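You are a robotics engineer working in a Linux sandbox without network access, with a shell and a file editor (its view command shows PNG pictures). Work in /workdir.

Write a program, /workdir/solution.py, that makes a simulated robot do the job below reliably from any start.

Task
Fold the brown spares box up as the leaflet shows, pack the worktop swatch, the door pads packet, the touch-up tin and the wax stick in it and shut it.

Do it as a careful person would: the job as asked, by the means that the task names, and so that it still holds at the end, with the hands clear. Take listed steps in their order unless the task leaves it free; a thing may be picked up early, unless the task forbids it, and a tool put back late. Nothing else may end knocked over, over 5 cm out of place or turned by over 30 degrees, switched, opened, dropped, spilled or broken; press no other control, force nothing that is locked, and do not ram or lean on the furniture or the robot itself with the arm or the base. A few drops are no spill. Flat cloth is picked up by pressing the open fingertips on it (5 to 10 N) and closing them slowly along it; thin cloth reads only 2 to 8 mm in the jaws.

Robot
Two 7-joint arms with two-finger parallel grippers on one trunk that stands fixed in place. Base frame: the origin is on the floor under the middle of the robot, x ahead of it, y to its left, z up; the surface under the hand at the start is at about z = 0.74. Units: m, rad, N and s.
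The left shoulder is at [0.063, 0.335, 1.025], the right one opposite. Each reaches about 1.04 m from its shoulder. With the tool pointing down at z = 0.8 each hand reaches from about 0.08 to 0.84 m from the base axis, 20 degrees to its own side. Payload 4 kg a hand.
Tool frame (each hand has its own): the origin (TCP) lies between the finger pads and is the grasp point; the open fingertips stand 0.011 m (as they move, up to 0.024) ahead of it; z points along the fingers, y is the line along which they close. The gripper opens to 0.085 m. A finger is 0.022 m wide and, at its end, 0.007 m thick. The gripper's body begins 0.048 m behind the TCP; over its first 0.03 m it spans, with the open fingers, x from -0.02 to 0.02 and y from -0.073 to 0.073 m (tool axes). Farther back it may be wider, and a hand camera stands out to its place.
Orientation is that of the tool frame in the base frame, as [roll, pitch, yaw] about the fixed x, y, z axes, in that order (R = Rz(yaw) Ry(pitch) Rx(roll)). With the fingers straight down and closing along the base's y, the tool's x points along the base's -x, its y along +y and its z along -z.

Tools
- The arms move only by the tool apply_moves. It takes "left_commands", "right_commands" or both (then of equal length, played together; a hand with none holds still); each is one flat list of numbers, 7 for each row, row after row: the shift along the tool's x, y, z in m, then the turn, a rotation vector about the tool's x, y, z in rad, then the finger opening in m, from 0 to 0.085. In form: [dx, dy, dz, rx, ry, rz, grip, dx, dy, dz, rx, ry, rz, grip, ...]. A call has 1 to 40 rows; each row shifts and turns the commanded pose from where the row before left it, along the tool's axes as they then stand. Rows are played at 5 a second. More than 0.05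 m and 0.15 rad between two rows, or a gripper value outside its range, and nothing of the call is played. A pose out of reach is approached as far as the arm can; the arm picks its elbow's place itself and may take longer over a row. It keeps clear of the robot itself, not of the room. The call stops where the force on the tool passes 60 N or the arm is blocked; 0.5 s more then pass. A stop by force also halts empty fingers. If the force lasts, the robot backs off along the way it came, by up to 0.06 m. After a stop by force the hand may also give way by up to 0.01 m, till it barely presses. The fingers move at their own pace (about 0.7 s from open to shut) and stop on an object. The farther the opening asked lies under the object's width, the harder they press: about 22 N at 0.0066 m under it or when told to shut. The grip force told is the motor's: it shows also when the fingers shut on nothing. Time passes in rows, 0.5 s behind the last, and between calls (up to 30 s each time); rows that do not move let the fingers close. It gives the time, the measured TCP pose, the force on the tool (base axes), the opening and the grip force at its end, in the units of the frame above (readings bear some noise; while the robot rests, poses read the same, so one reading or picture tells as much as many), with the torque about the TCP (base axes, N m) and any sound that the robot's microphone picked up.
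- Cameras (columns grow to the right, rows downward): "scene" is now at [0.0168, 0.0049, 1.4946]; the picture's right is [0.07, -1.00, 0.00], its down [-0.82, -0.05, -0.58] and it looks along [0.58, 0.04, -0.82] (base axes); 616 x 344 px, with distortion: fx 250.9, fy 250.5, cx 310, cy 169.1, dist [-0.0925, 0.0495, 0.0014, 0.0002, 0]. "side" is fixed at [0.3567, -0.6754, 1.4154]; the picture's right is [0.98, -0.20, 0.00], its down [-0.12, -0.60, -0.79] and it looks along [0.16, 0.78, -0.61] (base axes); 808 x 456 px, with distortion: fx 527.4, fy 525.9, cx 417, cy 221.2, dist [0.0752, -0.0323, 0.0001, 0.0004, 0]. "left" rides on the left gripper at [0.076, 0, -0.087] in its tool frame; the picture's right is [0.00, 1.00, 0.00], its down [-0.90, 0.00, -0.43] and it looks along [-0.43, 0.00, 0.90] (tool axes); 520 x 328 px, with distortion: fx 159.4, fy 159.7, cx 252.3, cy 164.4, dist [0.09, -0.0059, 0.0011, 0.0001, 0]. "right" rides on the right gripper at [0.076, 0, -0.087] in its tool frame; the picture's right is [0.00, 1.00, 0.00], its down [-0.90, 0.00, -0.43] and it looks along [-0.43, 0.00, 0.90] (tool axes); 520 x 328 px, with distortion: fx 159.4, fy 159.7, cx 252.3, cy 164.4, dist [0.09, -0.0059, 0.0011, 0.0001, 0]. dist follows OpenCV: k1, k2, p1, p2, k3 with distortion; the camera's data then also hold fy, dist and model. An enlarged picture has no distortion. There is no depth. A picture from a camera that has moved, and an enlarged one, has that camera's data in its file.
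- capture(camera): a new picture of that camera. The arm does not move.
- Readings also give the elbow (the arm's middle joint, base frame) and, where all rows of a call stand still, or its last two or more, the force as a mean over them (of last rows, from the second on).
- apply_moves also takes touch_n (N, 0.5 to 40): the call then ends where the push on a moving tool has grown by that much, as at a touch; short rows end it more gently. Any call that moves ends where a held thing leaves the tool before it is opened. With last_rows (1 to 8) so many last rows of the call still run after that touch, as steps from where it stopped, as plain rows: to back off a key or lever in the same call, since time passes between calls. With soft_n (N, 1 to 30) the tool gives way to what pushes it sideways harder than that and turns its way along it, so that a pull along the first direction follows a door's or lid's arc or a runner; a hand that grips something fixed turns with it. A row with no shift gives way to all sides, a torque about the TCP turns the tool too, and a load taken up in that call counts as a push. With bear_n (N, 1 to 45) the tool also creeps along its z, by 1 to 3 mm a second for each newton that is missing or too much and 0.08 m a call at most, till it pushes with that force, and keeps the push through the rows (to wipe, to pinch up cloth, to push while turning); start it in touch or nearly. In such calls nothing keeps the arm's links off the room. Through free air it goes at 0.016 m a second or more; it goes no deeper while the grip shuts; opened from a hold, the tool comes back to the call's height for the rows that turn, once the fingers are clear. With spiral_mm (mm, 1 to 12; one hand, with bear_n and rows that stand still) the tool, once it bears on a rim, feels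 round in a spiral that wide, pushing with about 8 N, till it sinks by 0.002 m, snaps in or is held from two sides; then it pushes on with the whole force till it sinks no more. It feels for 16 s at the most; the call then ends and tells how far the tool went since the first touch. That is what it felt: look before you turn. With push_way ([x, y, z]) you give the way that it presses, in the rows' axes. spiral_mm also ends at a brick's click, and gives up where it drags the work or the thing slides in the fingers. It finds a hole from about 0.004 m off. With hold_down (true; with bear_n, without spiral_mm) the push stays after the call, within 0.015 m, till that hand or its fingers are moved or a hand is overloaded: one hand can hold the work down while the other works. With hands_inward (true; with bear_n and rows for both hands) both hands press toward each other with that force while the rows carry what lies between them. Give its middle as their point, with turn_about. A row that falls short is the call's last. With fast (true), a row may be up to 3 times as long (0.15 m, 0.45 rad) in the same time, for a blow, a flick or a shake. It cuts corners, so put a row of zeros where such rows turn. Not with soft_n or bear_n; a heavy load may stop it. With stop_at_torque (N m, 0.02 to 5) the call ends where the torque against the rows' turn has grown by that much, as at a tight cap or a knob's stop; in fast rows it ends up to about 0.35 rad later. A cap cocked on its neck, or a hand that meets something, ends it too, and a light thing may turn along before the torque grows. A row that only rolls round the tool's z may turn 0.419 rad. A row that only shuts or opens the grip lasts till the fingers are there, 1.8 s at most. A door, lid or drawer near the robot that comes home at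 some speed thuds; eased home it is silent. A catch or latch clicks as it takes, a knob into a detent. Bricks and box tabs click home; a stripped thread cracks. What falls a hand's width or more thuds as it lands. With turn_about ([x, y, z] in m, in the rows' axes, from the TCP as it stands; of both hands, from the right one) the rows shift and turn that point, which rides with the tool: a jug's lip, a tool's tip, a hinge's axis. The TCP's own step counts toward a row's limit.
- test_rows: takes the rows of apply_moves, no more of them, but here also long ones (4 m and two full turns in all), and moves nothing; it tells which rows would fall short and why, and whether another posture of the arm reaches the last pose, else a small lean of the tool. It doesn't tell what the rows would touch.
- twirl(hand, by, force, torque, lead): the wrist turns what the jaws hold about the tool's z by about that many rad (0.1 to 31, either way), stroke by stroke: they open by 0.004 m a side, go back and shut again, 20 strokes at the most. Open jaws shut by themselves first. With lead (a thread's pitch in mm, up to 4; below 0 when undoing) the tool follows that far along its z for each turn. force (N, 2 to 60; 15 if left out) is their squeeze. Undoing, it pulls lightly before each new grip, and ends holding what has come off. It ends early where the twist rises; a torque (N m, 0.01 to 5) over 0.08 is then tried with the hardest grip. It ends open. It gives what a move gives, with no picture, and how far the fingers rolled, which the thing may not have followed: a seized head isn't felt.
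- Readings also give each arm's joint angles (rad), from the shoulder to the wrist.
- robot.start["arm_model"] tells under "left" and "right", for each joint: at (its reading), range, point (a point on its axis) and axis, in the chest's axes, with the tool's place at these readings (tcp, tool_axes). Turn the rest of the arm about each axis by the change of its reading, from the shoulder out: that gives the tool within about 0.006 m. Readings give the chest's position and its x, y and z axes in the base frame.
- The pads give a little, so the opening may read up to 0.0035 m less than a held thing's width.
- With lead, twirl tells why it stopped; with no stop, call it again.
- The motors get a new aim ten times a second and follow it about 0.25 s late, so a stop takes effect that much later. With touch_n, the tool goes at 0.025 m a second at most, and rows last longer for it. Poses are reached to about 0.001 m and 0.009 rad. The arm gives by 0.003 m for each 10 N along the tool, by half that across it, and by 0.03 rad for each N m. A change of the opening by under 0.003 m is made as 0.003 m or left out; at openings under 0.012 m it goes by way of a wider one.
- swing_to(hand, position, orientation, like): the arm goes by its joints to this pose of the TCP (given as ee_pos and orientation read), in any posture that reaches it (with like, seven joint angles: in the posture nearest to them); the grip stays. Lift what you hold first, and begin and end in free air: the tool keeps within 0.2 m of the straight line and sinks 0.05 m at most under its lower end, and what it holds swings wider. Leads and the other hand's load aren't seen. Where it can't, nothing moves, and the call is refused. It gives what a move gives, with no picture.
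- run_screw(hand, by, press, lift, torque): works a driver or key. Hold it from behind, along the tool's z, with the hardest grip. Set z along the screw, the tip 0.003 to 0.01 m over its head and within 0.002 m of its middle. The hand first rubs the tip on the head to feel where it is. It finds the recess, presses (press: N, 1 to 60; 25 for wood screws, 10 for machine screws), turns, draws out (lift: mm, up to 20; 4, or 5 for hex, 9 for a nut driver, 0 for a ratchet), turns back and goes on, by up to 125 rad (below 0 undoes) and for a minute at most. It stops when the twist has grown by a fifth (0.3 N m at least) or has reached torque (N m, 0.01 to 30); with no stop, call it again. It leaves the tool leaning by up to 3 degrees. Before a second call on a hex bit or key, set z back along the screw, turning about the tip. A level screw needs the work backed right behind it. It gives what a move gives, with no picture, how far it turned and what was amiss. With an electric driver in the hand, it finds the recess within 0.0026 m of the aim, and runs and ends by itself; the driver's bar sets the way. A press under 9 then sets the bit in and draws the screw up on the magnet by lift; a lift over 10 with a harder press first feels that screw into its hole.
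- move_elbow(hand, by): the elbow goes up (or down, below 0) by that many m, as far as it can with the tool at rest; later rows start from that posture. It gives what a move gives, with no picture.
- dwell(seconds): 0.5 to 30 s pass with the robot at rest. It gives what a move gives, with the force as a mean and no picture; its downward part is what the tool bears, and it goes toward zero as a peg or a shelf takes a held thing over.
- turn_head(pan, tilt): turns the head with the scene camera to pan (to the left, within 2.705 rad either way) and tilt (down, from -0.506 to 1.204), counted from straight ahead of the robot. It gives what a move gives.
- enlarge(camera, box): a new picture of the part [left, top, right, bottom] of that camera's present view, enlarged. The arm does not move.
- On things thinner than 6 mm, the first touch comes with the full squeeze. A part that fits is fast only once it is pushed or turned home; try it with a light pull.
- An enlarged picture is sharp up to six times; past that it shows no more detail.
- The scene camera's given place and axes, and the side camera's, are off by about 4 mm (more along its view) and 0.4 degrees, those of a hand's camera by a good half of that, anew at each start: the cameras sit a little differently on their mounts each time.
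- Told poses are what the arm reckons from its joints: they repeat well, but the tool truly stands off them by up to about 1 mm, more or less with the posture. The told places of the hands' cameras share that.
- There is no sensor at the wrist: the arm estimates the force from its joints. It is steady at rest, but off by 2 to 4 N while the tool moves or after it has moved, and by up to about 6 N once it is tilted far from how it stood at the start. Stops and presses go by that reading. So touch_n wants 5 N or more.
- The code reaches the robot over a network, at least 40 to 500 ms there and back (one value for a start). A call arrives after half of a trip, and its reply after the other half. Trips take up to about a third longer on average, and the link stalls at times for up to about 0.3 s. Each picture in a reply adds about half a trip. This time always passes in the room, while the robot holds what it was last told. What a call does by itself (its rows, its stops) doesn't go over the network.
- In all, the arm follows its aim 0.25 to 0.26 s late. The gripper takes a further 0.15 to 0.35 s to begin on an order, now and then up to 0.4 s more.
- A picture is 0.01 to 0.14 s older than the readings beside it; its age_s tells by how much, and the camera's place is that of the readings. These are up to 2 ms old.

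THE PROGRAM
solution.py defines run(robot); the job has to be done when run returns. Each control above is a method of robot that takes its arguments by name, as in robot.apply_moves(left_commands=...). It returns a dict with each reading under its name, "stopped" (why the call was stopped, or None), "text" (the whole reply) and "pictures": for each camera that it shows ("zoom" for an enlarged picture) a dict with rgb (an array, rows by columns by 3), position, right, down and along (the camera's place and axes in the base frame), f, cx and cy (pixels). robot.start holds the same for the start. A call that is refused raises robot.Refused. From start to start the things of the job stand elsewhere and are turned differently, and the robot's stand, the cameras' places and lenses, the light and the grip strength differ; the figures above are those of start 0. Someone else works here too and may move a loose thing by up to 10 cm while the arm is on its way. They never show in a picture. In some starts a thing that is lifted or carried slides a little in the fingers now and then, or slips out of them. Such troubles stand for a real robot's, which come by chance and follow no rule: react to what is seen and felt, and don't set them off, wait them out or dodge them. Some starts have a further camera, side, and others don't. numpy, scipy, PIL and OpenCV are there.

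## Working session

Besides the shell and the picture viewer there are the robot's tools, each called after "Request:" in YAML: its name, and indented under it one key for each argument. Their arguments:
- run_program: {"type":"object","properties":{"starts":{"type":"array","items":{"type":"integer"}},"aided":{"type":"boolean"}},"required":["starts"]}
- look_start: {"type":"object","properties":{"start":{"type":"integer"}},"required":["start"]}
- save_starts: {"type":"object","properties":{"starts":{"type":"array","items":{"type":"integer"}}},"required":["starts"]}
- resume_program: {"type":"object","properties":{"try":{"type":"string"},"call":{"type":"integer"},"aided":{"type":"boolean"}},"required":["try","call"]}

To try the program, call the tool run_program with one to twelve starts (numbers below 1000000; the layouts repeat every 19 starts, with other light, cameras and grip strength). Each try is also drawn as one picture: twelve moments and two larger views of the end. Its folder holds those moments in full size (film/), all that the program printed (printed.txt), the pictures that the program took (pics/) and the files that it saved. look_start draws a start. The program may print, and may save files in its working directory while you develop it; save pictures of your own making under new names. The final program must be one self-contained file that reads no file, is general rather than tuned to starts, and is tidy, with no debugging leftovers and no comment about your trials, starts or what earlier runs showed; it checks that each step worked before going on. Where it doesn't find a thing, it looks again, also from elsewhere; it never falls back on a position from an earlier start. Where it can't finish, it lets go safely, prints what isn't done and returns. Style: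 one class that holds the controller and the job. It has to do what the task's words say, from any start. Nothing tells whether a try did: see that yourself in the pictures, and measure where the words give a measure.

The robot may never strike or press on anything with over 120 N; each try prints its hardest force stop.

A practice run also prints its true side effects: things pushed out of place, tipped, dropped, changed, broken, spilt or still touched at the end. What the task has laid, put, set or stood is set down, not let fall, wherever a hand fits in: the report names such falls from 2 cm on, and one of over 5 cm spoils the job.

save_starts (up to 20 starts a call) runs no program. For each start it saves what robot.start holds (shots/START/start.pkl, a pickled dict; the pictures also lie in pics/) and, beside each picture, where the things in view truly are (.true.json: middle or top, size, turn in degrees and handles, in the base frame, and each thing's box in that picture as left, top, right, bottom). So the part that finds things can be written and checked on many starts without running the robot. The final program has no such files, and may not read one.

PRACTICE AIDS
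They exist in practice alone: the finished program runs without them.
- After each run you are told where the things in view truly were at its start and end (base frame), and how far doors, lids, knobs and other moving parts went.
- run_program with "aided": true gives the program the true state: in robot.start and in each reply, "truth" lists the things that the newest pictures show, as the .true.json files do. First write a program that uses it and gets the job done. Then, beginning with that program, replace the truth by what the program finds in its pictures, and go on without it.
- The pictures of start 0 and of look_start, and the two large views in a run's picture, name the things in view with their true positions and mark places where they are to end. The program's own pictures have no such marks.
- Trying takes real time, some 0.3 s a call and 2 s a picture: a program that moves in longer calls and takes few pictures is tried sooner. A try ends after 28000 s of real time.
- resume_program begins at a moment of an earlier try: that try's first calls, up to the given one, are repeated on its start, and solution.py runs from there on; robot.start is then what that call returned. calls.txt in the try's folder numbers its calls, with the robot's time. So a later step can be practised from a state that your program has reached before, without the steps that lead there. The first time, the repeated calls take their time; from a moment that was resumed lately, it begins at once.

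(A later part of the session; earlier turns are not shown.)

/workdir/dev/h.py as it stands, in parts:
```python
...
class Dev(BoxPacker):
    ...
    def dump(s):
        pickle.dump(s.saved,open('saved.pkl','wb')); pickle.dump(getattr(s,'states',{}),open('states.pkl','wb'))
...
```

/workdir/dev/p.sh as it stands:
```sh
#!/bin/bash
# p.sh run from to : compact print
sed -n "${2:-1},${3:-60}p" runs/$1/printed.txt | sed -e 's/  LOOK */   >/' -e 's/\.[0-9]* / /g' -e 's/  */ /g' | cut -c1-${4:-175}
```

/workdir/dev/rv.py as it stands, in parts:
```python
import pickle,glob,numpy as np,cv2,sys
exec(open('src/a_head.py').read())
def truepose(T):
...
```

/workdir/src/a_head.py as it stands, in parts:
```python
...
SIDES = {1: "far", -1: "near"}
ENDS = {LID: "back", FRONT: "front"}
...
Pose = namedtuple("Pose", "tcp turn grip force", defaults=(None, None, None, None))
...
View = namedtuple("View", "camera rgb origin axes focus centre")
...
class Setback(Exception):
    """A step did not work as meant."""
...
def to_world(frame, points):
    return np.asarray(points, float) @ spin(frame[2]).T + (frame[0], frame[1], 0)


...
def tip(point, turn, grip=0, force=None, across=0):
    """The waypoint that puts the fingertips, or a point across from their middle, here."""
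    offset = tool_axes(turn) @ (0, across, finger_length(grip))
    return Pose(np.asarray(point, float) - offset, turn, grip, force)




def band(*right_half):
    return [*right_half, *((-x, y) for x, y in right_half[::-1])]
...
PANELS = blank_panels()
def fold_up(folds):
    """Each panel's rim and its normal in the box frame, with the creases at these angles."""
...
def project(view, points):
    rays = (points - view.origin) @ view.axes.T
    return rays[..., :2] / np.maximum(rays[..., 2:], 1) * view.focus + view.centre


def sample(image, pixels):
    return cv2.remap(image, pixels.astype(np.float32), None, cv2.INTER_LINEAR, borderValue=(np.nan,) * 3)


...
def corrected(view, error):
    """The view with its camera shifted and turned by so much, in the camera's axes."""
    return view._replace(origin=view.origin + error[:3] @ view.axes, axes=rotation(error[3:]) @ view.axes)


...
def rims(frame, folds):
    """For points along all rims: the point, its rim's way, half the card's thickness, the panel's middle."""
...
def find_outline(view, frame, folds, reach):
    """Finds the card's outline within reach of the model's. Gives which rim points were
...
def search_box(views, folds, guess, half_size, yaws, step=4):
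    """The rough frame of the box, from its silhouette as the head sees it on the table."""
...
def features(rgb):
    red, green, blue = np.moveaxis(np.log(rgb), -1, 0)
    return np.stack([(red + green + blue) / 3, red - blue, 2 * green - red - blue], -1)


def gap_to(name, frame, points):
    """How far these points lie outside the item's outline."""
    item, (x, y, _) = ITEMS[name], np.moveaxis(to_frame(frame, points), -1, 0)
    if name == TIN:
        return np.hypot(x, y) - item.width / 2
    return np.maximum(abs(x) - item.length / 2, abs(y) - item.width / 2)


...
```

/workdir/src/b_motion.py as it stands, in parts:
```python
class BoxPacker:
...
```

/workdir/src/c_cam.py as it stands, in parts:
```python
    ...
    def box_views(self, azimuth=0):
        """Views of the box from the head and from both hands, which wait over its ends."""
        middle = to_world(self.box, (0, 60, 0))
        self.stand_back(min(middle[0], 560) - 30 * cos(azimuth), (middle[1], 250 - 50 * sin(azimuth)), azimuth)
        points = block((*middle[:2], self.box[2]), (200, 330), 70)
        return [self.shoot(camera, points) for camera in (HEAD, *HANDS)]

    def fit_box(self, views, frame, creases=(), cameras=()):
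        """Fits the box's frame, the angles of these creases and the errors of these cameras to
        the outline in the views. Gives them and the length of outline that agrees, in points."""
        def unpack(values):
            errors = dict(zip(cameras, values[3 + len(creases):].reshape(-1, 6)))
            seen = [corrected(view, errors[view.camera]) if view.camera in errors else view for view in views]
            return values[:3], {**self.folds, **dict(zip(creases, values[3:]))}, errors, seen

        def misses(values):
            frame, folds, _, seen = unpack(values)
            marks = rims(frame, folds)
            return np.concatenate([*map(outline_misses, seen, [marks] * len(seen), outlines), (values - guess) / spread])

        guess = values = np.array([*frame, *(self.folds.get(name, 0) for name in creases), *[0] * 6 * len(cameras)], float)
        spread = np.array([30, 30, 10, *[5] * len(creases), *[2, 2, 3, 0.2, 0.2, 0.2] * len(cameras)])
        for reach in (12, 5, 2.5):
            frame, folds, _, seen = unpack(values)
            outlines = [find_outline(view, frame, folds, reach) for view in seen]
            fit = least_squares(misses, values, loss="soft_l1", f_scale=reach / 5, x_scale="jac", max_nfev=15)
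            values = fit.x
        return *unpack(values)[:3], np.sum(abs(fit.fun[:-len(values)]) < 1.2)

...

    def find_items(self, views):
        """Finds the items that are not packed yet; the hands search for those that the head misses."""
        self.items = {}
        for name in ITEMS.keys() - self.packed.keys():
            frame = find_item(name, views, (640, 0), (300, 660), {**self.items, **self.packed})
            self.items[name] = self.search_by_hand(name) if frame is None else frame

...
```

Request:
run_program:
  starts: [1907,1900]
  aided: true

```text
start 1907: the program ran to its end; ended at 710 s after 403 calls; force stops 0; side effects: spare wax is still touched; picture: runs/057_start1907/film.png
truly, at the start (base frame, m): brown spares box middle [0.552, 0.017, 0.741], turned 154.0 degrees; worktop swatch middle [0.72, 0.349, 0.75], turned -79.0 degrees; brown spares box inside top [0.551, 0.015, 0.743], turned 154.0 degrees; door pads packet middle [0.598, -0.31, 0.75], turned 44.0 degrees; touch-up tin middle [0.514, 0.268, 0.753], turned 5.0 degrees; wax stick middle [0.789, 0.141, 0.749], turned 139.0 degrees; brown spares box back wall middle [0.501, -0.085, 0.741], turned to -0.0 degrees (shut 90.0, open 0.0); brown spares box left back ear middle [0.609, -0.137, 0.741], turned to 0.0 degrees (shut 90.0, open 0.0); brown spares box lid middle [0.453, -0.183, 0.741], turned to -0.0 degrees (shut 90.0, open 0.0); brown spares box left lid wing middle [0.548, -0.234, 0.741], turned to 0.0 degrees (shut 90.0, open 0.0); brown spares box left side middle [0.659, -0.036, 0.741], turned to -0.0 degrees (shut 90.0, open 0.0); brown spares box right back ear middle [0.396, -0.031, 0.741], turned to 0.0 degrees (shut 90.0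, open 0.0); brown spares box right lid wing middle [0.354, -0.138, 0.741], turned to 0.0 degrees (shut 90.0, open 0.0); brown spares box lid flap middle [0.406, -0.276, 0.741], turned to 0.0 degrees (shut 90.0, open 0.0); brown spares box right side middle [0.446, 0.07, 0.741], turned to -0.0 degrees (shut 90.0, open 0.0); brown spares box right front ear middle [0.496, 0.171, 0.741], turned to -0.0 degrees (shut 90.0, open 0.0)
truly, at the end (base frame, m): brown spares box middle [0.547, 0.069, 0.741], turned 178.0 degrees; worktop swatch middle [0.523, 0.098, 0.753], turned 88.0 degrees; brown spares box inside top [0.547, 0.067, 0.743], turned 178.0 degrees; door pads packet middle [0.575, 0.033, 0.753], turned -93.0 degrees; touch-up tin middle [0.511, 0.032, 0.756], turned 25.0 degrees; wax stick middle [0.78, 0.147, 0.812], turned 173.0 degrees; brown spares box lid flap middle [0.537, -0.212, 0.87], turned to 51.0 degrees (shut 90.0, open 0.0); brown spares box left side middle [0.639, 0.065, 0.769], turned to 88.8 degrees (shut 90.0, open 0.0); brown spares box left front ear middle [0.613, 0.15, 0.77], turned to 89.8 degrees (shut 90.0, open 0.0); brown spares box lid middle [0.54, -0.138, 0.807], turned to 2.0 degrees (shut 90.0, open 0.0); brown spares box left lid wing middle [0.624, -0.133, 0.827], turned to 98.7 degrees (shut 90.0, open 0.0); brown spares box right lid wing middle [0.431, -0.137, 0.809], turned to 0.2 degrees (shut 90.0, open 0.0); brown spares box wall top middle [0.551, 0.152, 0.797], turned to 84.7 degrees (shut 90.0, open 0.0); brown spares box inner wall middle [0.55, 0.148, 0.77], turned to 94.5 degrees (shut 90.0, open 0.0); brown spares box front wall middle [0.551, 0.156, 0.769], turned to 89.5 degrees (shut 90.0, open 0.0);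 brown spares box left back ear middle [0.607, -0.021, 0.77], turned to 82.5 degrees (shut 90.0, open 0.0)
truly, parts that move: brown spares box back wall turns from 90 (shut) to 0 (open) degrees: -0 at the start, -0.1 to 70.2 on the way, 27.4 at the end; brown spares box left back ear turns from 90 (shut) to 0 (open) degrees: 0 at the start, -46.1 to 159.3 on the way, 82.5 at the end; brown spares box lid turns from 90 (shut) to 0 (open) degrees: -0 at the start, -0 to 7.8 on the way, 2 at the end; brown spares box left lid wing turns from 90 (shut) to 0 (open) degrees: 0 at the start, 0 to 172 on the way, 98.7 at the end; brown spares box left side turns from 90 (shut) to 0 (open) degrees: -0 at the start, -0 to 151.5 on the way, 88.8 at the end; brown spares box right back ear turns from 90 (shut) to 0 (open) degrees: 0 at the start, -40.4 to 161.5 on the way, 82.7 at the end; brown spares box right lid wing turns from 90 (shut) to 0 (open) degrees: 0 at the start, 0 to 0.2 on the way, 0.2 at the end; brown spares box lid flap turns from 90 (shut) to 0 (open) degrees: 0 at the start, 0 to 91.9 on the way, 51 at the end
topped: stopped in row 9 (left hand): the arm was blocked; the commanded pose is now the measured one
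#283 t504 box [549.  -69.4   1.7] err [ 2.  -0.4 -0.3] est  | true fbe=81 ffe=90 fs=89 fw=99 front=90 inner=92 nbe=82 nfe=90 ns=91 top=87
#283 t504 == fold_flap ()
#305 t550 box [549.1 -69.3   1.8] err [ 2.1 -0.3 -0.2] est flap=51 | true fbe=80 ffe=90 fs=89 fw=99 flap=51 front=90 inner=92 nbe=82 nfe=90 ns=91 top=87
#305 t550 == raise_back ()
#321 t587 box [549.1 -68.5   2.8] err [2.1 0.5 0.8] est back=43 flap=51 lid=55 | true fbe=83 ffe=90 fs=89 fw=99 flap=51 front=90 inner=94 lid=2 nbe=83 nfe=90 ns=89 top=85
#326 t592 items touc [ 520.  -378.8   -4. ][6.  0.2] wax  [ 787.8 -139.6   41. ][-1.2  1.4] door [603.2 398.4 315. ][ 3.2 -0.6] work [ 709.8 -382.6   79. ][0.8 3.4]
#326 t592 == pack door pads packet
#348 t632 box [549.2 -69.6   2.1] err [ 2.2 -0.6  0.1] est  | true back=27 fbe=82 ffe=90 fs=89 fw=99 flap=51 front=90 inner=94 lid=2 nbe=83 nfe=90 ns=89 top=85
#348 t632   at [27.1 35.6  0. ] 90.93296338311819 0.753
#348 t632 == pack touch-up tin
#370 t659 box [549.1 -69.4   2. ] err [ 2.1 -0.4  0. ] est  | true back=27 fbe=82 ffe=90 fs=89 fw=99 flap=51 front=90 inner=94 lid=2 nbe=83 nfe=90 ns=89 top=85
#370 t659   at [-36.7  38.7   0. ] -27.03274879754614 0.756
#370 t659 == pack worktop swatch
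#392 t691 box [549.3 -69.4   2.1] err [ 2.3 -0.4  0.1] est  | true fbe=82 ffe=90 fs=89 fw=99 flap=51 front=90 inner=94 lid=2 nbe=83 nfe=90 ns=89 top=85
#392 t691   at [-27.3 -27.7   0. ] -90.06885127960983 0.753
#392 t691 == pack wax stick
#401 t707 SETBACK a pose was out of reach
~~~~~~^^^^^^^^^^^
  File "solution.py", line 576, in box_views
    self.stand_back(min(middle[0], 560) - 30 * cos(azimuth), (middle[1], 250 - 50 * sin(azimuth)), azimuth)
    ~~~~~~~~~~~~~~~^^^^^^^^^^^^^^^^^^^^^^^^^^^^^^^^^^^^^^^^^^^^^^^^^^^^^^^^^^^^^^^^^^^^^^^^^^^^^^^^^^^^^^^^
  File "solution.py", line 518, in stand_back
    self.rise(HANDS, 150)
    ~~~~~~~~~^^^^^^^^^^^^
  File "solution.py", line 514, in rise
    self.go({hand: [Pose((*self.aim[hand].tcp[:2], max(self.aim[hand].tcp[2], z)))] for hand in hands}, 25, WORLD)
    ~~~~~~~^^^^^^^^^^^^^^^^^^^^^^^^^^^^^^^^^^^^^^^^^^^^^^^^^^^^^^^^^^^^^^^^^^^^^^^^^^^^^^^^^^^^^^^^^^^^^^^^^^^^^^^
  File "solution.py", line 452, in go
    return self.play(paths, step, options)
           ~~~~~~~~~^^^^^^^^^^^^^^^^^^^^^^
  File "solution.py", line 474, in play
    raise Setback("a pose was out of reach")
<run_path>.Setback: a pose was out of reach

start 1900: the program ran to its end; ended at 825 s after 411 calls; force stops 0; side effects: none; picture: runs/057_start1900/film.png
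truly, at the start (base frame, m): brown spares box middle [0.621, -0.084, 0.741], turned 4.0 degrees; worktop swatch middle [0.398, 0.33, 0.75], turned 101.0 degrees; brown spares box inside top [0.62, -0.082, 0.743], turned 4.0 degrees; door pads packet middle [0.408, -0.028, 0.75], turned -81.0 degrees; touch-up tin middle [0.495, 0.364, 0.753], turned -145.0 degrees; wax stick middle [0.777, 0.34, 0.749], turned -5.0 degrees; brown spares box left side middle [0.502, -0.092, 0.741], turned to 0.0 degrees (shut 90.0, open 0.0); brown spares box left back ear middle [0.494, 0.021, 0.741], turned to 0.0 degrees (shut 90.0, open 0.0); brown spares box left front ear middle [0.509, -0.204, 0.741], turned to -0.0 degrees (shut 90.0, open 0.0); brown spares box lid flap middle [0.598, 0.243, 0.741], turned to 0.0 degrees (shut 90.0, open 0.0); brown spares box left lid wing middle [0.497, 0.135, 0.741], turned to 0.0 degrees (shut 90.0, open 0.0); brown spares box back wall middle [0.613, 0.03, 0.741], turned to -0.0 degrees (shut 90.0, open 0.0); brown spares box front wall middle [0.628, -0.198, 0.741], turned to -0.0 degrees (shut 90.0, open 0.0); brown spares box wall top middle [0.63, -0.228, 0.741], turned to -0.0 degrees (shut 90.0, open 0.0); brown spares box lid middle [0.605, 0.139, 0.741], turned to 0.0 degrees (shut 90.0, open 0.0); brown spares box inner wall middle [0.632, -0.259, 0.741], turned to -0.0 degrees (shut 90.0, open 0.0)
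truly, at the end (base frame, m): brown spares box middle [0.477, -0.274, 0.741], turned 2.0 degrees; worktop swatch middle [0.4, 0.342, 0.75], turned 109.0 degrees; brown spares box inside top [0.477, -0.272, 0.743], turned 2.0 degrees; door pads packet middle [0.505, -0.228, 0.753], turned 93.0 degrees; touch-up tin middle [0.439, -0.244, 0.756], turned -171.0 degrees; wax stick middle [0.517, -0.291, 0.752], turned 5.0 degrees; brown spares box wall top middle [0.48, -0.357, 0.797], turned to 88.3 degrees (shut 90.0, open 0.0); brown spares box left side middle [0.385, -0.277, 0.769], turned to 89.1 degrees (shut 90.0, open 0.0); brown spares box left back ear middle [0.412, -0.189, 0.769], turned to 83.1 degrees (shut 90.0, open 0.0); brown spares box inner wall middle [0.479, -0.353, 0.77], turned to 90.9 degrees (shut 90.0, open 0.0); brown spares box left front ear middle [0.417, -0.359, 0.769], turned to 89.6 degrees (shut 90.0, open 0.0); brown spares box front wall middle [0.48, -0.36, 0.769], turned to 89.5 degrees (shut 90.0, open 0.0); brown spares box right back ear middle [0.537, -0.185, 0.769], turned to 83.1 degrees (shut 90.0, open 0.0); brown spares box right side middle [0.569, -0.271, 0.769], turned to 89.1 degrees (shut 90.0, open 0.0); brown spares box back wall middle [0.474, -0.163, 0.754], turned to 27.8 degrees (shut 90.0, open 0.0); brown spares box right front ear middle [0.542, -0.355, 0.769], turned to 89.6 degrees (shut 90.0, open 0.0)
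truly, parts that move: brown spares box left side turns from 90 (shut) to 0 (open) degrees: 0 at the start, -0.1 to 150 on the way, 89.1 at the end; brown spares box left back ear turns from 90 (shut) to 0 (open) degrees: 0 at the start, -40.6 to 160.8 on the way, 83.1 at the end; brown spares box left front ear turns from 90 (shut) to 0 (open) degrees: -0 at the start, -40.6 to 157.8 on the way, 89.6 at the end; brown spares box lid flap turns from 90 (shut) to 0 (open) degrees: 0 at the start, 0 to 92.7 on the way, 52.7 at the end; brown spares box left lid wing turns from 90 (shut) to 0 (open) degrees: 0 at the start, 0 to 169.1 on the way, 97.3 at the end; brown spares box back wall turns from 90 (shut) to 0 (open) degrees: -0 at the start, -0.1 to 71.3 on the way, 27.8 at the end; brown spares box front wall turns from 90 (shut) to 0 (open) degrees: -0 at the start, -0 to 91.1 on the way, 89.5 at the end; brown spares box wall top turns from 90 (shut) to 0 (open) degrees: -0 at the start, -0 to 89.8 on the way, 88.3 at the end
82 nfe=90 ns=91 top=88
#218 t415 == fold_wing (1,)
#240 t473 box [474.4 -70.3   2.9] err [ 1.4 -0.3 -0.1] est fw=99 | true fbe=82 ffe=90 fs=89 fw=96 front=90 inner=91 nbe=82 nfe=90 ns=91 top=88
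#240 t473 == fold_wing (-1,)
#263 t529 box [474.2 -69.4   2.4] err [ 1.2 -0.4  0.4] est nw=98 | true fbe=82 ffe=90 fs=89 fw=96 front=90 inner=91 nbe=82 nfe=90 ns=91 nw=97 top=88
#263 t529 == fold_flap ()
#286 t580 box [474.6 -68.8   2.3] err [ 0.6 -0.8  0.3] est flap=52 | true fbe=82 ffe=90 fs=89 fw=96 flap=52 front=90 inner=91 nbe=82 nfe=90 ns=91 nw=97 top=88
#286 t580 == raise_back ()
#302 t620 box [474.3 -68.7   2.4] err [ 0.3 -0.7  0.4] est back=95 flap=52 lid=-42 | true fbe=83 ffe=90 fs=89 fw=96 flap=52 front=90 inner=91 nbe=83 nfe=90 ns=89 nw=97 top=88
#307 t626 items wax  [777.2 339.8  -6. ][ 0.2 -0.2] work [410.4 411.8 101. ][ 0.4 -1.2] touc [496. 363.  34.][ 1. -1.] door [592.  401.4  99. ][1.  0.4]
#307 t626 == pack door pads packet
#329 t671 box [474.7 -68.8   2.4] err [ 0.7 -0.8  0.4] est  | true back=28 fbe=83 ffe=90 fs=89 fw=96 flap=52 front=90 inner=91 nbe=83 nfe=90 ns=89 nw=97 top=88
#329 t671   at [27.8 35.7  0. ] 90.61743882387356 0.753
#329 t671 == pack touch-up tin
   !342 stopped in row 7 (left hand): the force on the tool changed by as much as was asked; the commanded pose now lies on the row's line, as far along as the tool got
#352 t708 box [474.6 -68.8   2.4] err [ 0.6 -0.8  0.4] est  | true back=28 fbe=83 ffe=90 fs=89 fw=96 flap=52 front=90 inner=91 nbe=83 nfe=90 ns=89 nw=97 top=88
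#352 t708   at [-35.   38.3   0. ] -175.3585396686318 0.756
#352 t708 == pack worktop swatch
#359 t721 SETBACK the grasp missed the worktop swatch
#365 t727 box [474.8 -68.8   2.4] err [ 0.8 -0.8  0.4] est  | true ffe=90 fs=89 fw=96 flap=52 front=90 inner=91 nfe=90 ns=89 nw=97 top=88
#365 t727   at [-57.6 413.5   0. ] 106.60279494203328 0.75
#365 t727 == pack wax stick
   !378 stopped in row 7 (left hand): the force on the tool changed by as much as was asked; the commanded pose now lies on the row's line, as far along as the tool got
#388 t764 box [474.6 -68.7   2.3] err [ 0.6 -0.7  0.3] est  | true back=28 fbe=83 ffe=90 fs=89 fw=96 flap=52 front=90 inner=91 nbe=83 nfe=90 ns=89 nw=97 top=88
#388 t764   at [ 36.2 -29.8   0. ] -0.3403013958180727 0.752
#388 t764 == shut ()
#411 t824 box [ 475.6 -190.5    1.1] err [-1.4 83.5 -0.9] est back=57 flap=53 lid=-62 | true back=28 fbe=83 ffe=90 fs=89 fw=96 flap=53 front=90 inner=91 lid=-11 nbe=83 nfe=90 ns=89 nw=97 top=88
```

```bash
cd /workdir; dev/p.sh 057_start1907 7 26 220 | grep -v "=="; echo; grep -h "   !" runs/057_start1900/printed.txt | cut -c1-200
```

```text
#143 t205 box [532 -59 0 ] err [ 2 -0 0 ] est fs=86 | true fbe=-20 ffe=-20 fs=85
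#167 t257 box [533 -58 0.9] err [ 1 0 -0.1] est ns=85 | true fbe=-20 ffe=-20 fs=85 nbe=-18 nfe=-18 ns=85
#179 t279 box [534 -60 1.5] err [ 2 -0 0.5] est fbe=81 fs=85 | true fbe=81 ffe=-20 fs=84 nbe=-18 nfe=-18 ns=85
#191 t302 box [535 -59 0.8] err [ 1 -0 -0.2] est ffe=83 fs=85 | true fbe=81 ffe=81 fs=84 nfe=-18 ns=85
#203 t325 box [538 -61 -0.2] err [ 1 -0 -0.2] est nbe=82 ns=84 | true fbe=81 ffe=81 nbe=82 nfe=-18 ns=84
#215 t348 box [539 -60 0.3] err [ 2 -0 0.3] est nfe=84 ns=84 | true fbe=81 ffe=81 nbe=82 nfe=80 ns=84
 !242 heard: click, click
#251 t432 box [547 -67 1.5] err [ 2 -0 -0.5] est front=90 | true fbe=81 ffe=90 fs=89 front=90 inner=92 nbe=82 nfe=90 ns=91 top=87
#274 t489 box [547 -69 1.9] err [ 1 -0 -0.1] est fw=100 | true fbe=81 ffe=90 fs=89 fw=99 front=90 inner=92 nbe=82 nfe=90 ns=91 top=87
 !277 stopped in row 9 (left hand): the arm was blocked; the commanded pose is now the measured one
#277 t498 SETBACK the move was stopped: stopped in row 9 (left hand): the arm was blocked; the commanded pose is now the measured one

   !209 heard: click, click
   !342 stopped in row 7 (left hand): the force on the tool changed by as much as was asked; the commanded pose now lies on the row's line, as far along as the tool got
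   !378 stopped in row 7 (left hand): the force on the tool changed by as much as was asked; the commanded pose now lies on the row's line, as far along as the tool got
```

View /workdir/runs/057_start1900/film.png

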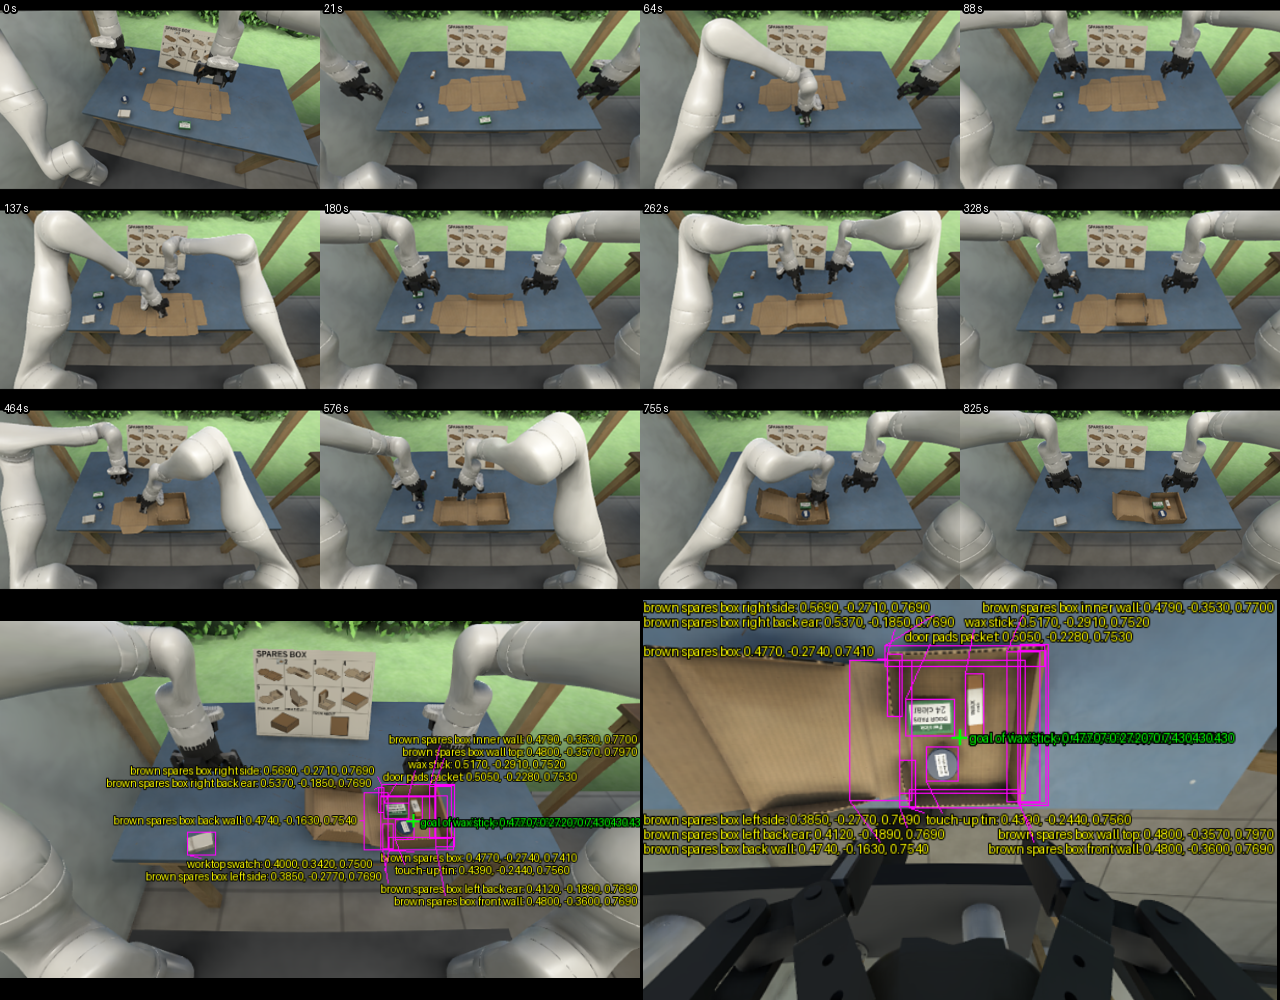

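```bash
cd /workdir
cat > dev/ld.py <<'EOF'
import pickle,sys,glob,numpy as np,cv2
sys.path.insert(0,'/workdir')
src=''.join(open(f).read() for f in sorted(glob.glob('/workdir/src/[a-z]_*.py')))
exec(src)
np.set_printoptions(precision=1,suppress=True,linewidth=200)
def load(run):
    S=pickle.load(open('/workdir/runs/%s/saved.pkl'%run,'rb'))
    for r in S: r['views']=[View(*v)._replace(rgb=v[1].astype(np.float32)) for v in r['views']]; r['run']=run
    return S
def draw(v,frame,folds,h=420):
    im=np.clip(v.rgb*70,0,255).astype(np.uint8)[...,::-1].copy()
    if frame is not None:
        for rim,_ in fold_up(folds).values():
            cv2.polylines(im,[np.round(project(v,to_world(frame,rim))*16).astype(np.int32)],False,(0,255,0),1,cv2.LINE_AA,4)
    return cv2.resize(im,None,fx=h/im.shape[0],fy=h/im.shape[0],interpolation=cv2.INTER_AREA)
def sheet(rows,name):
    rows=[np.hstack(r) for r in rows]; W=max(r.shape[1] for r in rows)
    cv2.imwrite(name,np.vstack([np.pad(r,((0,0),(0,W-r.shape[1]),(0,0))) for r in rows]))
def fstr(f): return ' '.join('%s=%.0f'%(''.join(w[0] for w in k.split()) if ' ' in k else k,v) for k,v in sorted(f.items()) if abs(v)>1)
EOF
python - <<'EOF'
exec(open('/workdir/dev/ld.py').read())
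S=load('057_start1900')
for i,r in enumerate(S): print(i,r['n'],[v.rgb.shape[:2] for v in r['views']],fstr(r['true']))
sheet([[draw(v,None,{},330) for v in S[i]['views']] for i in (7,10,15)],'/workdir/dev/v.png')
EOF
```

```text
0 60 [(346, 616), (327, 520), (327, 520)] 
1 70 [(346, 616), (327, 520), (327, 520)] 
2 76 [(346, 616), (327, 520), (327, 520)] 
3 82 [(346, 616), (327, 520), (327, 520)] 
4 88 [(346, 616), (327, 520), (327, 520)] 
5 111 [(346, 616), (327, 520), (327, 520)] fbe=-20 ffe=-19 fs=85
6 135 [(346, 616), (327, 520), (327, 520)] fbe=-20 ffe=-19 fs=85 nbe=-18 nfe=-18 ns=85
7 147 [(346, 616), (327, 520), (327, 520)] fbe=82 ffe=-19 fs=84 nbe=-18 nfe=-18 ns=85
8 159 [(346, 616), (327, 520), (327, 520)] fbe=82 ffe=82 fs=84 nbe=-18 nfe=-18 ns=85
9 171 [(346, 616), (327, 520), (327, 520)] fbe=82 ffe=81 fs=84 nbe=83 nfe=-18 ns=84
10 183 [(346, 616), (327, 520), (327, 520)] fbe=82 ffe=81 fs=84 nbe=83 nfe=81 ns=84
11 218 [(346, 616), (327, 520), (327, 520)] fbe=82 ffe=90 fs=89 front=90 inner=91 nbe=82 nfe=90 ns=91 top=88
12 240 [(346, 616), (327, 520), (327, 520)] fbe=82 ffe=90 fs=89 fw=96 front=90 inner=91 nbe=82 nfe=90 ns=91 top=88
13 263 [(346, 616), (327, 520), (327, 520)] fbe=82 ffe=90 fs=89 fw=96 front=90 inner=91 nbe=82 nfe=90 ns=91 nw=97 top=88
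14 286 [(346, 616), (327, 520), (327, 520)] fbe=82 ffe=90 fs=89 fw=96 flap=52 front=90 inner=91 nbe=82 nfe=90 ns=91 nw=97 top=88
15 302 [(346, 616), (327, 520), (327, 520)] back=71 fbe=83 ffe=90 fs=89 fw=96 flap=52 front=90 inner=91 nbe=83 nfe=90 ns=89 nw=97 top=88
16 329 [(346, 616), (327, 520), (327, 520)] back=28 fbe=83 ffe=90 fs=89 fw=96 flap=52 front=90 inner=91 nbe=83 nfe=90 ns=89 nw=97 top=88
17 352 [(346, 616), (327, 520), (327, 520)] back=28 fbe=83 ffe=90 fs=89 fw=96 flap=52 front=90 inner=91 nbe=83 nfe=90 ns=89 nw=97 top=88
18 365 [(346, 616), (327, 520), (327, 520)] back=28 fbe=83 ffe=90 fs=89 fw=96 flap=52 front=90 inner=91 nbe=83 nfe=90 ns=89 nw=97 top=88
19 388 [(346, 616), (327, 520), (327, 520)] back=28 fbe=83 ffe=90 fs=89 fw=96 flap=52 front=90 inner=91 nbe=83 nfe=90 ns=89 nw=97 top=88
20 411 [(346, 616), (327, 520), (327, 520)] back=28 fbe=83 ffe=90 fs=89 fw=96 flap=53 front=90 inner=91 lid=-11 nbe=83 nfe=90 ns=89 nw=97 top=88
```

View /workdir/dev/v.png

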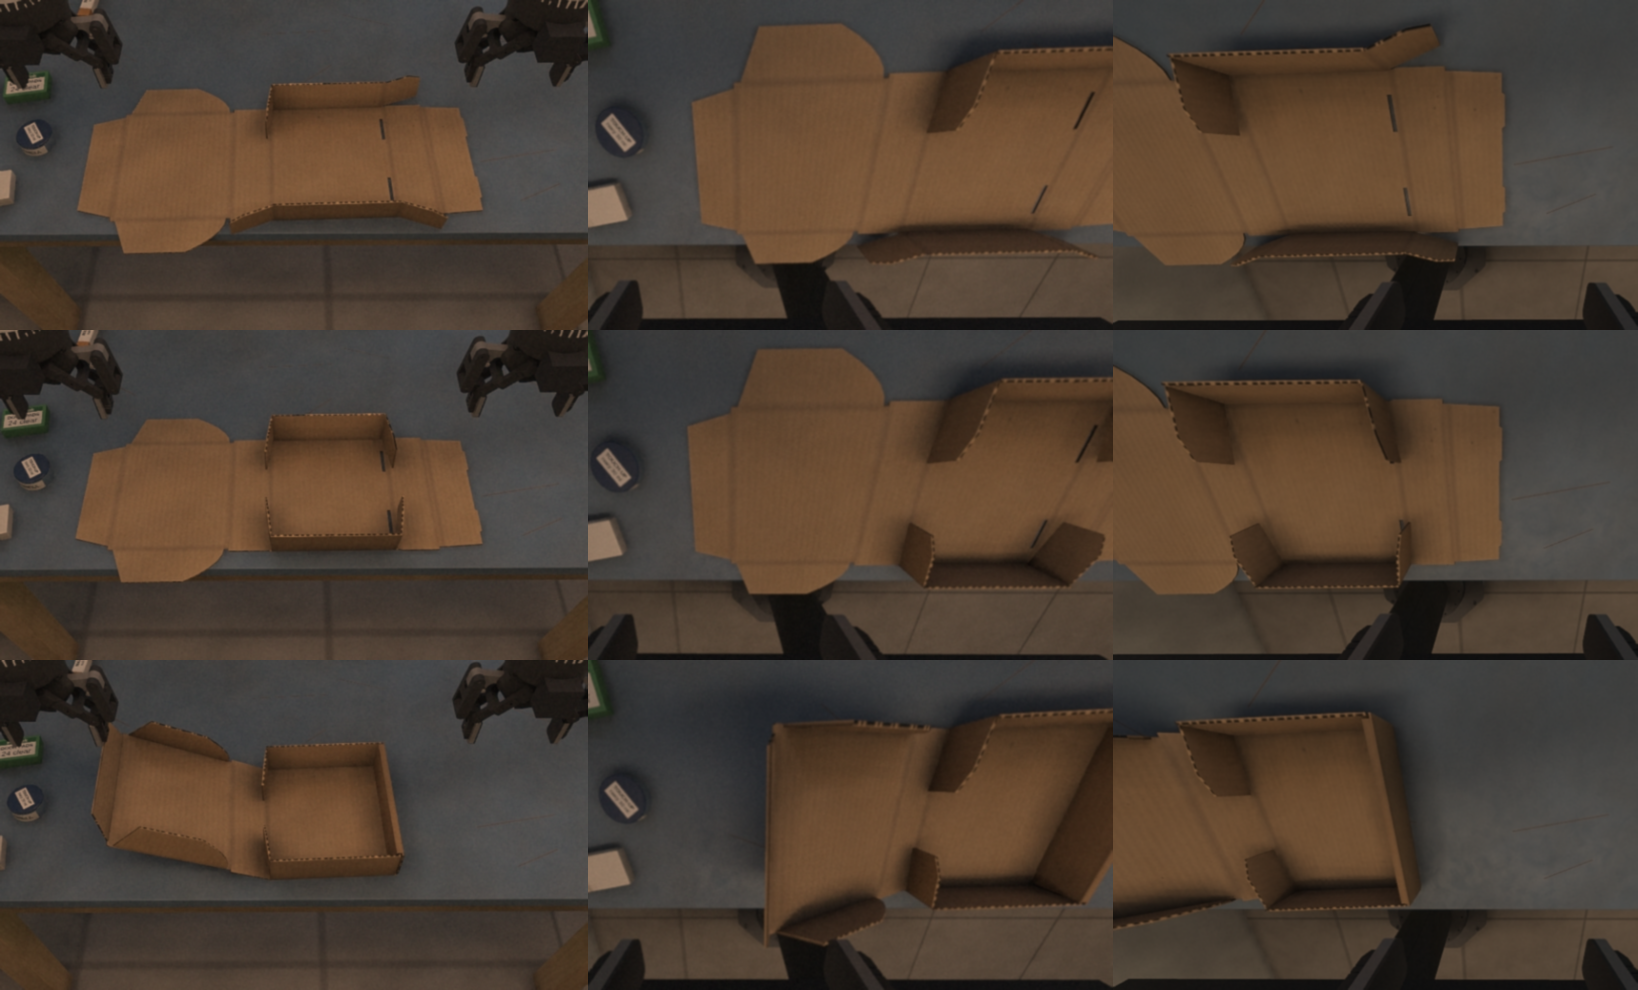

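```bash
cd /workdir; cat > dev/t5.py <<'EOF'
exec(open('/workdir/dev/ld.py').read())
import time
def edginess(rgb):
    f=features(rgb)[...,:2]
    g=np.sqrt((cv2.Sobel(f,-1,1,0)**2+cv2.Sobel(f,-1,0,1)**2).sum(-1))/8
    return cv2.GaussianBlur(np.minimum(g/G0,1),(0,0),SG)
def score(views,edges,frame,folds):
    pts=rims(frame,folds)[0]
    return sum(np.nan_to_num(sample(e,project(v,pts)[None]),nan=0.3).sum() for v,e in zip(views,edges))
RUNS=['051_start1907','054_start1900','054_start1907','057_start1900','057_start1907']
D=[r for run in RUNS for r in load(run)]
bp=BoxPacker.__new__(BoxPacker)
D2=[]
prev=None
for r in D:
    t={**r['true'],**r['fresh']}
    if r['tbox'] is None or (prev is not None and all(abs(t.get(k,0)-prev.get(k,0))<8 for k in t)): prev=t; continue
    ch=[k for k in t if prev is None or abs(t[k]-prev.get(k,0))>=8]; prev=t
    bp.folds=t; r['frame']=bp.fit_box(r['views'],r['tbox'])[0]; r['t']=t; r['ch']=ch; D2.append(r)
pickle.dump([{**r,'views':[tuple(v._replace(rgb=v.rgb.astype(np.float16))) for v in r['views']]} for r in D2],open('/workdir/dev/angles.pkl','wb'))
for G0,SG in ((0.05,1.5),(0.08,1.5),(0.03,1.0)):
  bad=[];n=0;t0=time.time()
  for r in D2:
    E=[edginess(v.rgb) for v in r['views']]
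    for k in PANELS:
        if k in('floor','top','inner') or (('ear' in k) and r['t'].get(' '.join(k.split()[:1])+' side',0)<60): continue
        if 'front ear' in k and r['t'].get('front',0)>30: continue
        A=np.arange(-30 if 'ear' in k else 0,125,4.)
        s=np.array([score(r['views'],E,r['frame'],{**r['t'],k:a}) for a in A])
        e=A[s.argmax()]; n+=1
        if abs(e-r['t'].get(k,0))>8: bad.append('%s/%d %s %.0f->%.0f%s'%(r['run'][:3]+r['run'][-2:],r['n'],k,r['t'].get(k,0),e,'' if k in r['fresh'] else '?'))
  print(G0,SG,n,len(bad),'%.0fs'%(time.time()-t0),bad[:25])
EOF
python dev/t5.py
```

```text
0.05 1.5 491 16 12s ['05400/60 far wing 0->88', '05400/391 back 75->36', '05400/391 lid -0->124', '05400/391 flap 52->124', '05400/391 far wing 96->104', '05700/60 far wing 0->88', '05700/302 back 71->28?', '05700/302 lid -0->120', '05700/302 flap 52->12', '05700/302 near wing 97->122', '05700/411 lid -11->124', '05700/411 flap 53->40', '05707/321 back 70->28?', '05707/321 lid 2->104', '05707/321 flap 51->12', '05707/321 near wing 0->122']
0.08 1.5 491 15 12s ['05400/391 back 75->36', '05400/391 lid -0->124', '05400/391 flap 52->4', '05400/391 far wing 96->104', '05700/302 back 71->28?', '05700/302 lid -0->100', '05700/302 flap 52->12', '05700/302 near wing 97->122', '05700/411 lid -11->124', '05700/411 flap 53->44', '05707/321 back 70->28?', '05707/321 lid 2->100', '05707/321 flap 51->12', '05707/321 far wing 99->108', '05707/321 near wing 0->122']
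0.03 1.0 491 19 12s ['05400/60 far wing 0->92', '05400/391 back 75->36', '05400/391 lid -0->124', '05400/391 flap 52->124', '05407/85 far wing 0->80', '05700/60 far wing 0->92', '05700/302 back 71->28?', '05700/302 lid -0->120', '05700/302 flap 52->124', '05700/302 far wing 96->112', '05700/302 near wing 97->122', '05700/411 lid -11->124', '05700/411 flap 53->44', '05700/411 near back ear 83->-6', '05707/321 back 70->28?', '05707/321 lid 2->120', '05707/321 flap 51->12', '05707/321 far wing 99->108', '05707/321 near wing 0->122']
```

```bash
cd /workdir; python - <<'EOF'
p='src/a_head.py'; s=open(p).read()
s=s.replace('''def gap_to(name''','''def edginess(rgb):
    """From 0 to 1, how sharply brightness or warmth changes at each pixel."""
    tones = features(rgb)[..., :2]
    slope = np.sqrt((cv2.Sobel(tones, -1, 1, 0) ** 2 + cv2.Sobel(tones, -1, 0, 1) ** 2).sum(-1)) / 8
    return cv2.GaussianBlur(np.minimum(slope / 0.06, 1), (0, 0), 1.5)


def search_folds(views, frame, folds, creases):
    """Turns these creases in turn till the model's rims lie on the views' edges. Gives how well they do."""
    def score(trial):
        points = rims(frame, trial)[0]
        return sum(np.nan_to_num(sample(image, project(view, points)[None]), nan=0.3).mean()
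                   for view, image in zip(views, edges))

    edges = [edginess(view.rgb) for view in views]
    for name in [*creases] * min(2, len(creases)):
        angles = [folds.get(name, 0), *range(-30 if "ear" in name else 0, 112, 4)]
        folds = max(({**folds, name: angle} for angle in angles), key=score)
    return score(folds), folds


def gap_to(name''')
s=s.replace('''    return Pose(np.asarray(point, float) - offset, turn, grip, force)




def band''','''    return Pose(np.asarray(point, float) - offset, turn, grip, force)


def band''')
open(p,'w').write(s)

p='src/c_cam.py'; s=open(p).read()
a=s.index('    def fit_box('); b=s.index('    def find_items(')
s=s[:a]+'''    def fit_box(self, views, frame, folds, creases=(), cameras=()):
        """Fits the box's frame, the angles of these creases and the errors of these cameras to
        the outline in the views. Gives them and the length of outline that agrees, in points."""
        def unpack(values):
            errors = dict(zip(cameras, values[3 + len(creases):].reshape(-1, 6)))
            seen = [corrected(view, errors[view.camera]) if view.camera in errors else view for view in views]
            return values[:3], {**folds, **dict(zip(creases, values[3:]))}, errors, seen

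        def misses(values):
            frame, angles, _, seen = unpack(values)
            marks = rims(frame, angles)
            return np.concatenate([*map(outline_misses, seen, [marks] * len(seen), outlines), (values - guess) / spread])

        guess = values = np.array([*frame, *(folds.get(name, 0) for name in creases), *[0] * 6 * len(cameras)], float)
        spread = np.array([30, 30, 10, *[2] * len(creases), *[2, 2, 3, 0.2, 0.2, 0.2] * len(cameras)])
        for reach in (5, 2.5) if creases else (12, 5, 2.5):
            frame, angles, _, seen = unpack(values)
            outlines = [find_outline(view, frame, angles, reach) for view in seen]
            fit = least_squares(misses, values, loss="soft_l1", f_scale=reach / 5, x_scale="jac", max_nfev=15)
            values = fit.x
        return *unpack(values)[:3], np.sum(abs(fit.fun[:-len(values)]) < 1.2)

    def explain(self, views, meant):
        """The frame and folds that best explain the views: the box may have moved, and the creases
        may or may not have gone to the angles that they were meant to."""
        guesses = []
        for folds in [{**self.folds, **meant}, self.folds][:1 + bool(meant)]:
            frames = [self.fit_box(views, self.box, folds)[0]]
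            rough = search_box(views[:1], folds, self.box, (160, 220), self.box[2] + np.arange(-32, 33, 4))
            if np.linalg.norm(rough - frames[0]) > 8:
                frames.append(self.fit_box(views, rough, folds)[0])
            guesses += [(*search_folds(views, frame, folds, meant), frame) for frame in frames]
        _, folds, frame = max(guesses, key=lambda guess: guess[0])
        frame, folds, _, agreeing = self.fit_box(views, frame, folds, list(meant))
        return frame, folds, agreeing

    def locate_box(self, meant=()):
        """Finds the box anew, and the angles of the creases that were meant to be bent."""
        for azimuth in (0, 90):
            frame, folds, agreeing = self.explain(self.box_views(azimuth), dict(meant))
            if agreeing > 80:
                self.box, self.folds = frame, folds
                return
        raise Setback("the box was not found")

    def calibrate(self):
        """Learns how the cameras truly sit from views of the flat blank with the hands turned two ways."""
        self.errors = {name: np.zeros(6) for name in self.errors}
        views = self.box_views(90)[1:] + self.box_views(0)
        self.box, _, self.errors, _ = self.fit_box(views, self.box, {}, cameras=list(self.errors))

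'''+s[b:]
open(p,'w').write(s)
EOF
cat > dev/t6.py <<'EOF'
exec(open('/workdir/dev/ld.py').read())
import time
bp=BoxPacker.__new__(BoxPacker)
M={}
for n in SIDES.values():
    M[n+' side']={n+' side':85,n+' back ear':-18,n+' front ear':-18}; M[n+' wing']={n+' wing':96}
    for m in ENDS.values(): M[f'{n} {m} ear']={f'{n} {m} ear':82,n+' side':84}
M['front']={'front':90,'top':88,'inner':92}; M['flap']={'flap':52}; M['back']={'back':28,'lid':0}; M['shut']={'back':90,'lid':90,'flap':88}
order=['far side','near side','far back ear','far front ear','near back ear','near front ear','front','far wing','near wing','flap','back']
for run in sys.argv[1:]:
    S=load(run); i0=next(i for i,r in enumerate(S) if r['true'].get('far side',0)>50)
    bp.folds={}
    for r,k in zip(S[i0:],order+[None]*4+['shut']):
        bp.box=r['box']; t0=time.time()
        f,folds,ag=bp.explain(r['views'],M.get(k,{})); bp.folds=folds
        print(run[:3],r['n'],k,None if r['tbox'] is None else f-r['tbox'],ag,'%.1fs'%(time.time()-t0),' '.join('%.0f/%.0f%s'%(folds[c],r['true'].get(c,0),'' if c in r['fresh'] else '?') for c in M.get(k,{})))
EOF
python dev/t6.py 057_start1900 054_start1907 054_start1900
```

```text
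057 111 far side [ 0.5 -0.4  0.4] 666 0.7s 86/85 -19/-20 -19/-19
057 135 near side [ 1.  -0.6 -0.2] 654 0.6s 85/85 -17/-18 -18/-18
057 147 far back ear [ 0.6 -0.2  0.5] 625 0.5s 82/82 85/84
057 159 far front ear [ 0.6 -1.  -0.2] 628 0.5s 84/82 84/84
057 171 near back ear [ 0.9 -0.8 -0.2] 615 0.5s 82/83 86/84
057 183 near front ear [ 1.3 -0.3 -0.4] 602 0.5s 80/81 86/84
057 218 front [ 1.  -0.3 -0.2] 468 0.6s 90/90 95/88 91/91
057 240 far wing [ 0.2 -0.4 -0.4] 432 0.4s 99/96
057 263 near wing [ 0.3 -0.5  0.1] 453 0.4s 98/97
057 286 flap [ 0.3 -0.8  0.3] 444 0.4s 52/52
057 302 back [ 0.3 -0.8  0.2] 370 0.5s 27/71? 1/-0
057 329 None [ 0.5 -0.8  0.2] 357 0.2s 
057 352 None [-0.1 -0.8  0.1] 350 0.2s 
057 365 None [-0.5 -0.7 -0. ] 354 0.2s 
057 388 None [-0.1 -0.7  0. ] 361 0.2s 
057 411 shut [-0.5 -0.1 -0.6] 349 1.1s 28/28 -14/-11 52/53
054 143 far side [ 2.  -0.5 -0. ] 578 0.6s 83/82 -10/-10 -10/-10
054 164 near side [ 2.6 -0.8 -0.1] 551 0.7s 13/12 -0/0 -1/0
054 176 far back ear [ 1.8 -1.   0.4] 536 0.5s 84/84 84/83
054 188 far front ear [ 2.1 -0.3  0.4] 521 0.5s 83/82 84/83
054 200 near back ear [ 2.2 -0.2  0.4] 533 0.5s 1/0 13/11
054 212 near front ear [ 2.2 -0.2  0.4] 523 0.5s -0/0 12/11
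054 257 front [ 2.4 -1.2 -0.2] 477 0.6s 54/54 23/11 65/78
054 278 far wing [ 2.2 -0.5  0. ] 502 0.4s 98/97
054 299 near wing [ 2.3 -0.3 -0.6] 487 0.4s 93/94
054 320 flap [ 3.  -0.5  0.2] 490 0.4s 51/51
054 337 back [ 2.9 -0.3  0.5] 390 0.7s 29/28 -2/-0
054 109 far side [ 1.2 -0.7  0.2] 665 0.6s 84/83 -12/-12 -11/-12
054 130 near side [ 1.  -0.5 -0.1] 625 0.7s 12/13 1/0 1/0
054 142 far back ear [ 0.9 -0.7 -0.4] 611 0.5s 81/81 85/84
054 154 far front ear [ 1.2 -0.6 -0.1] 615 0.5s 85/82 84/84
054 166 near back ear [ 1.1 -0.7 -0.1] 610 0.5s 1/0 12/13
054 178 near front ear [ 1.  -0.8 -0.1] 609 0.5s 1/0 12/13
054 194 front [ 0.6 -0.4  0.2] 603 0.6s 2/1 -0/1 0/1
054 215 far wing [ 0.5 -0.8 -0.3] 599 0.4s 98/96
054 236 near wing [ 0.6 -0.4  0.1] 553 0.4s 11/13
054 257 flap [ 0.7 -0.8  0.3] 574 0.4s 52/52
054 274 back [ 1.4 -0.6 -0.1] 514 0.7s 26/28 1/-1
054 301 None [ 0.7 -0.7 -0.1] 480 0.2s 
054 323 None [ 1.2 -0.6 -0.1] 508 0.2s 
054 345 None [ 1.2 -0.6 -0.1] 514 0.2s 
054 368 None [ 1.2 -0.7 -0.1] 518 0.2s 
054 391 shut [ 0.7 -0.1 -0. ] 476 1.1s 36/75 1/-0 51/52
```

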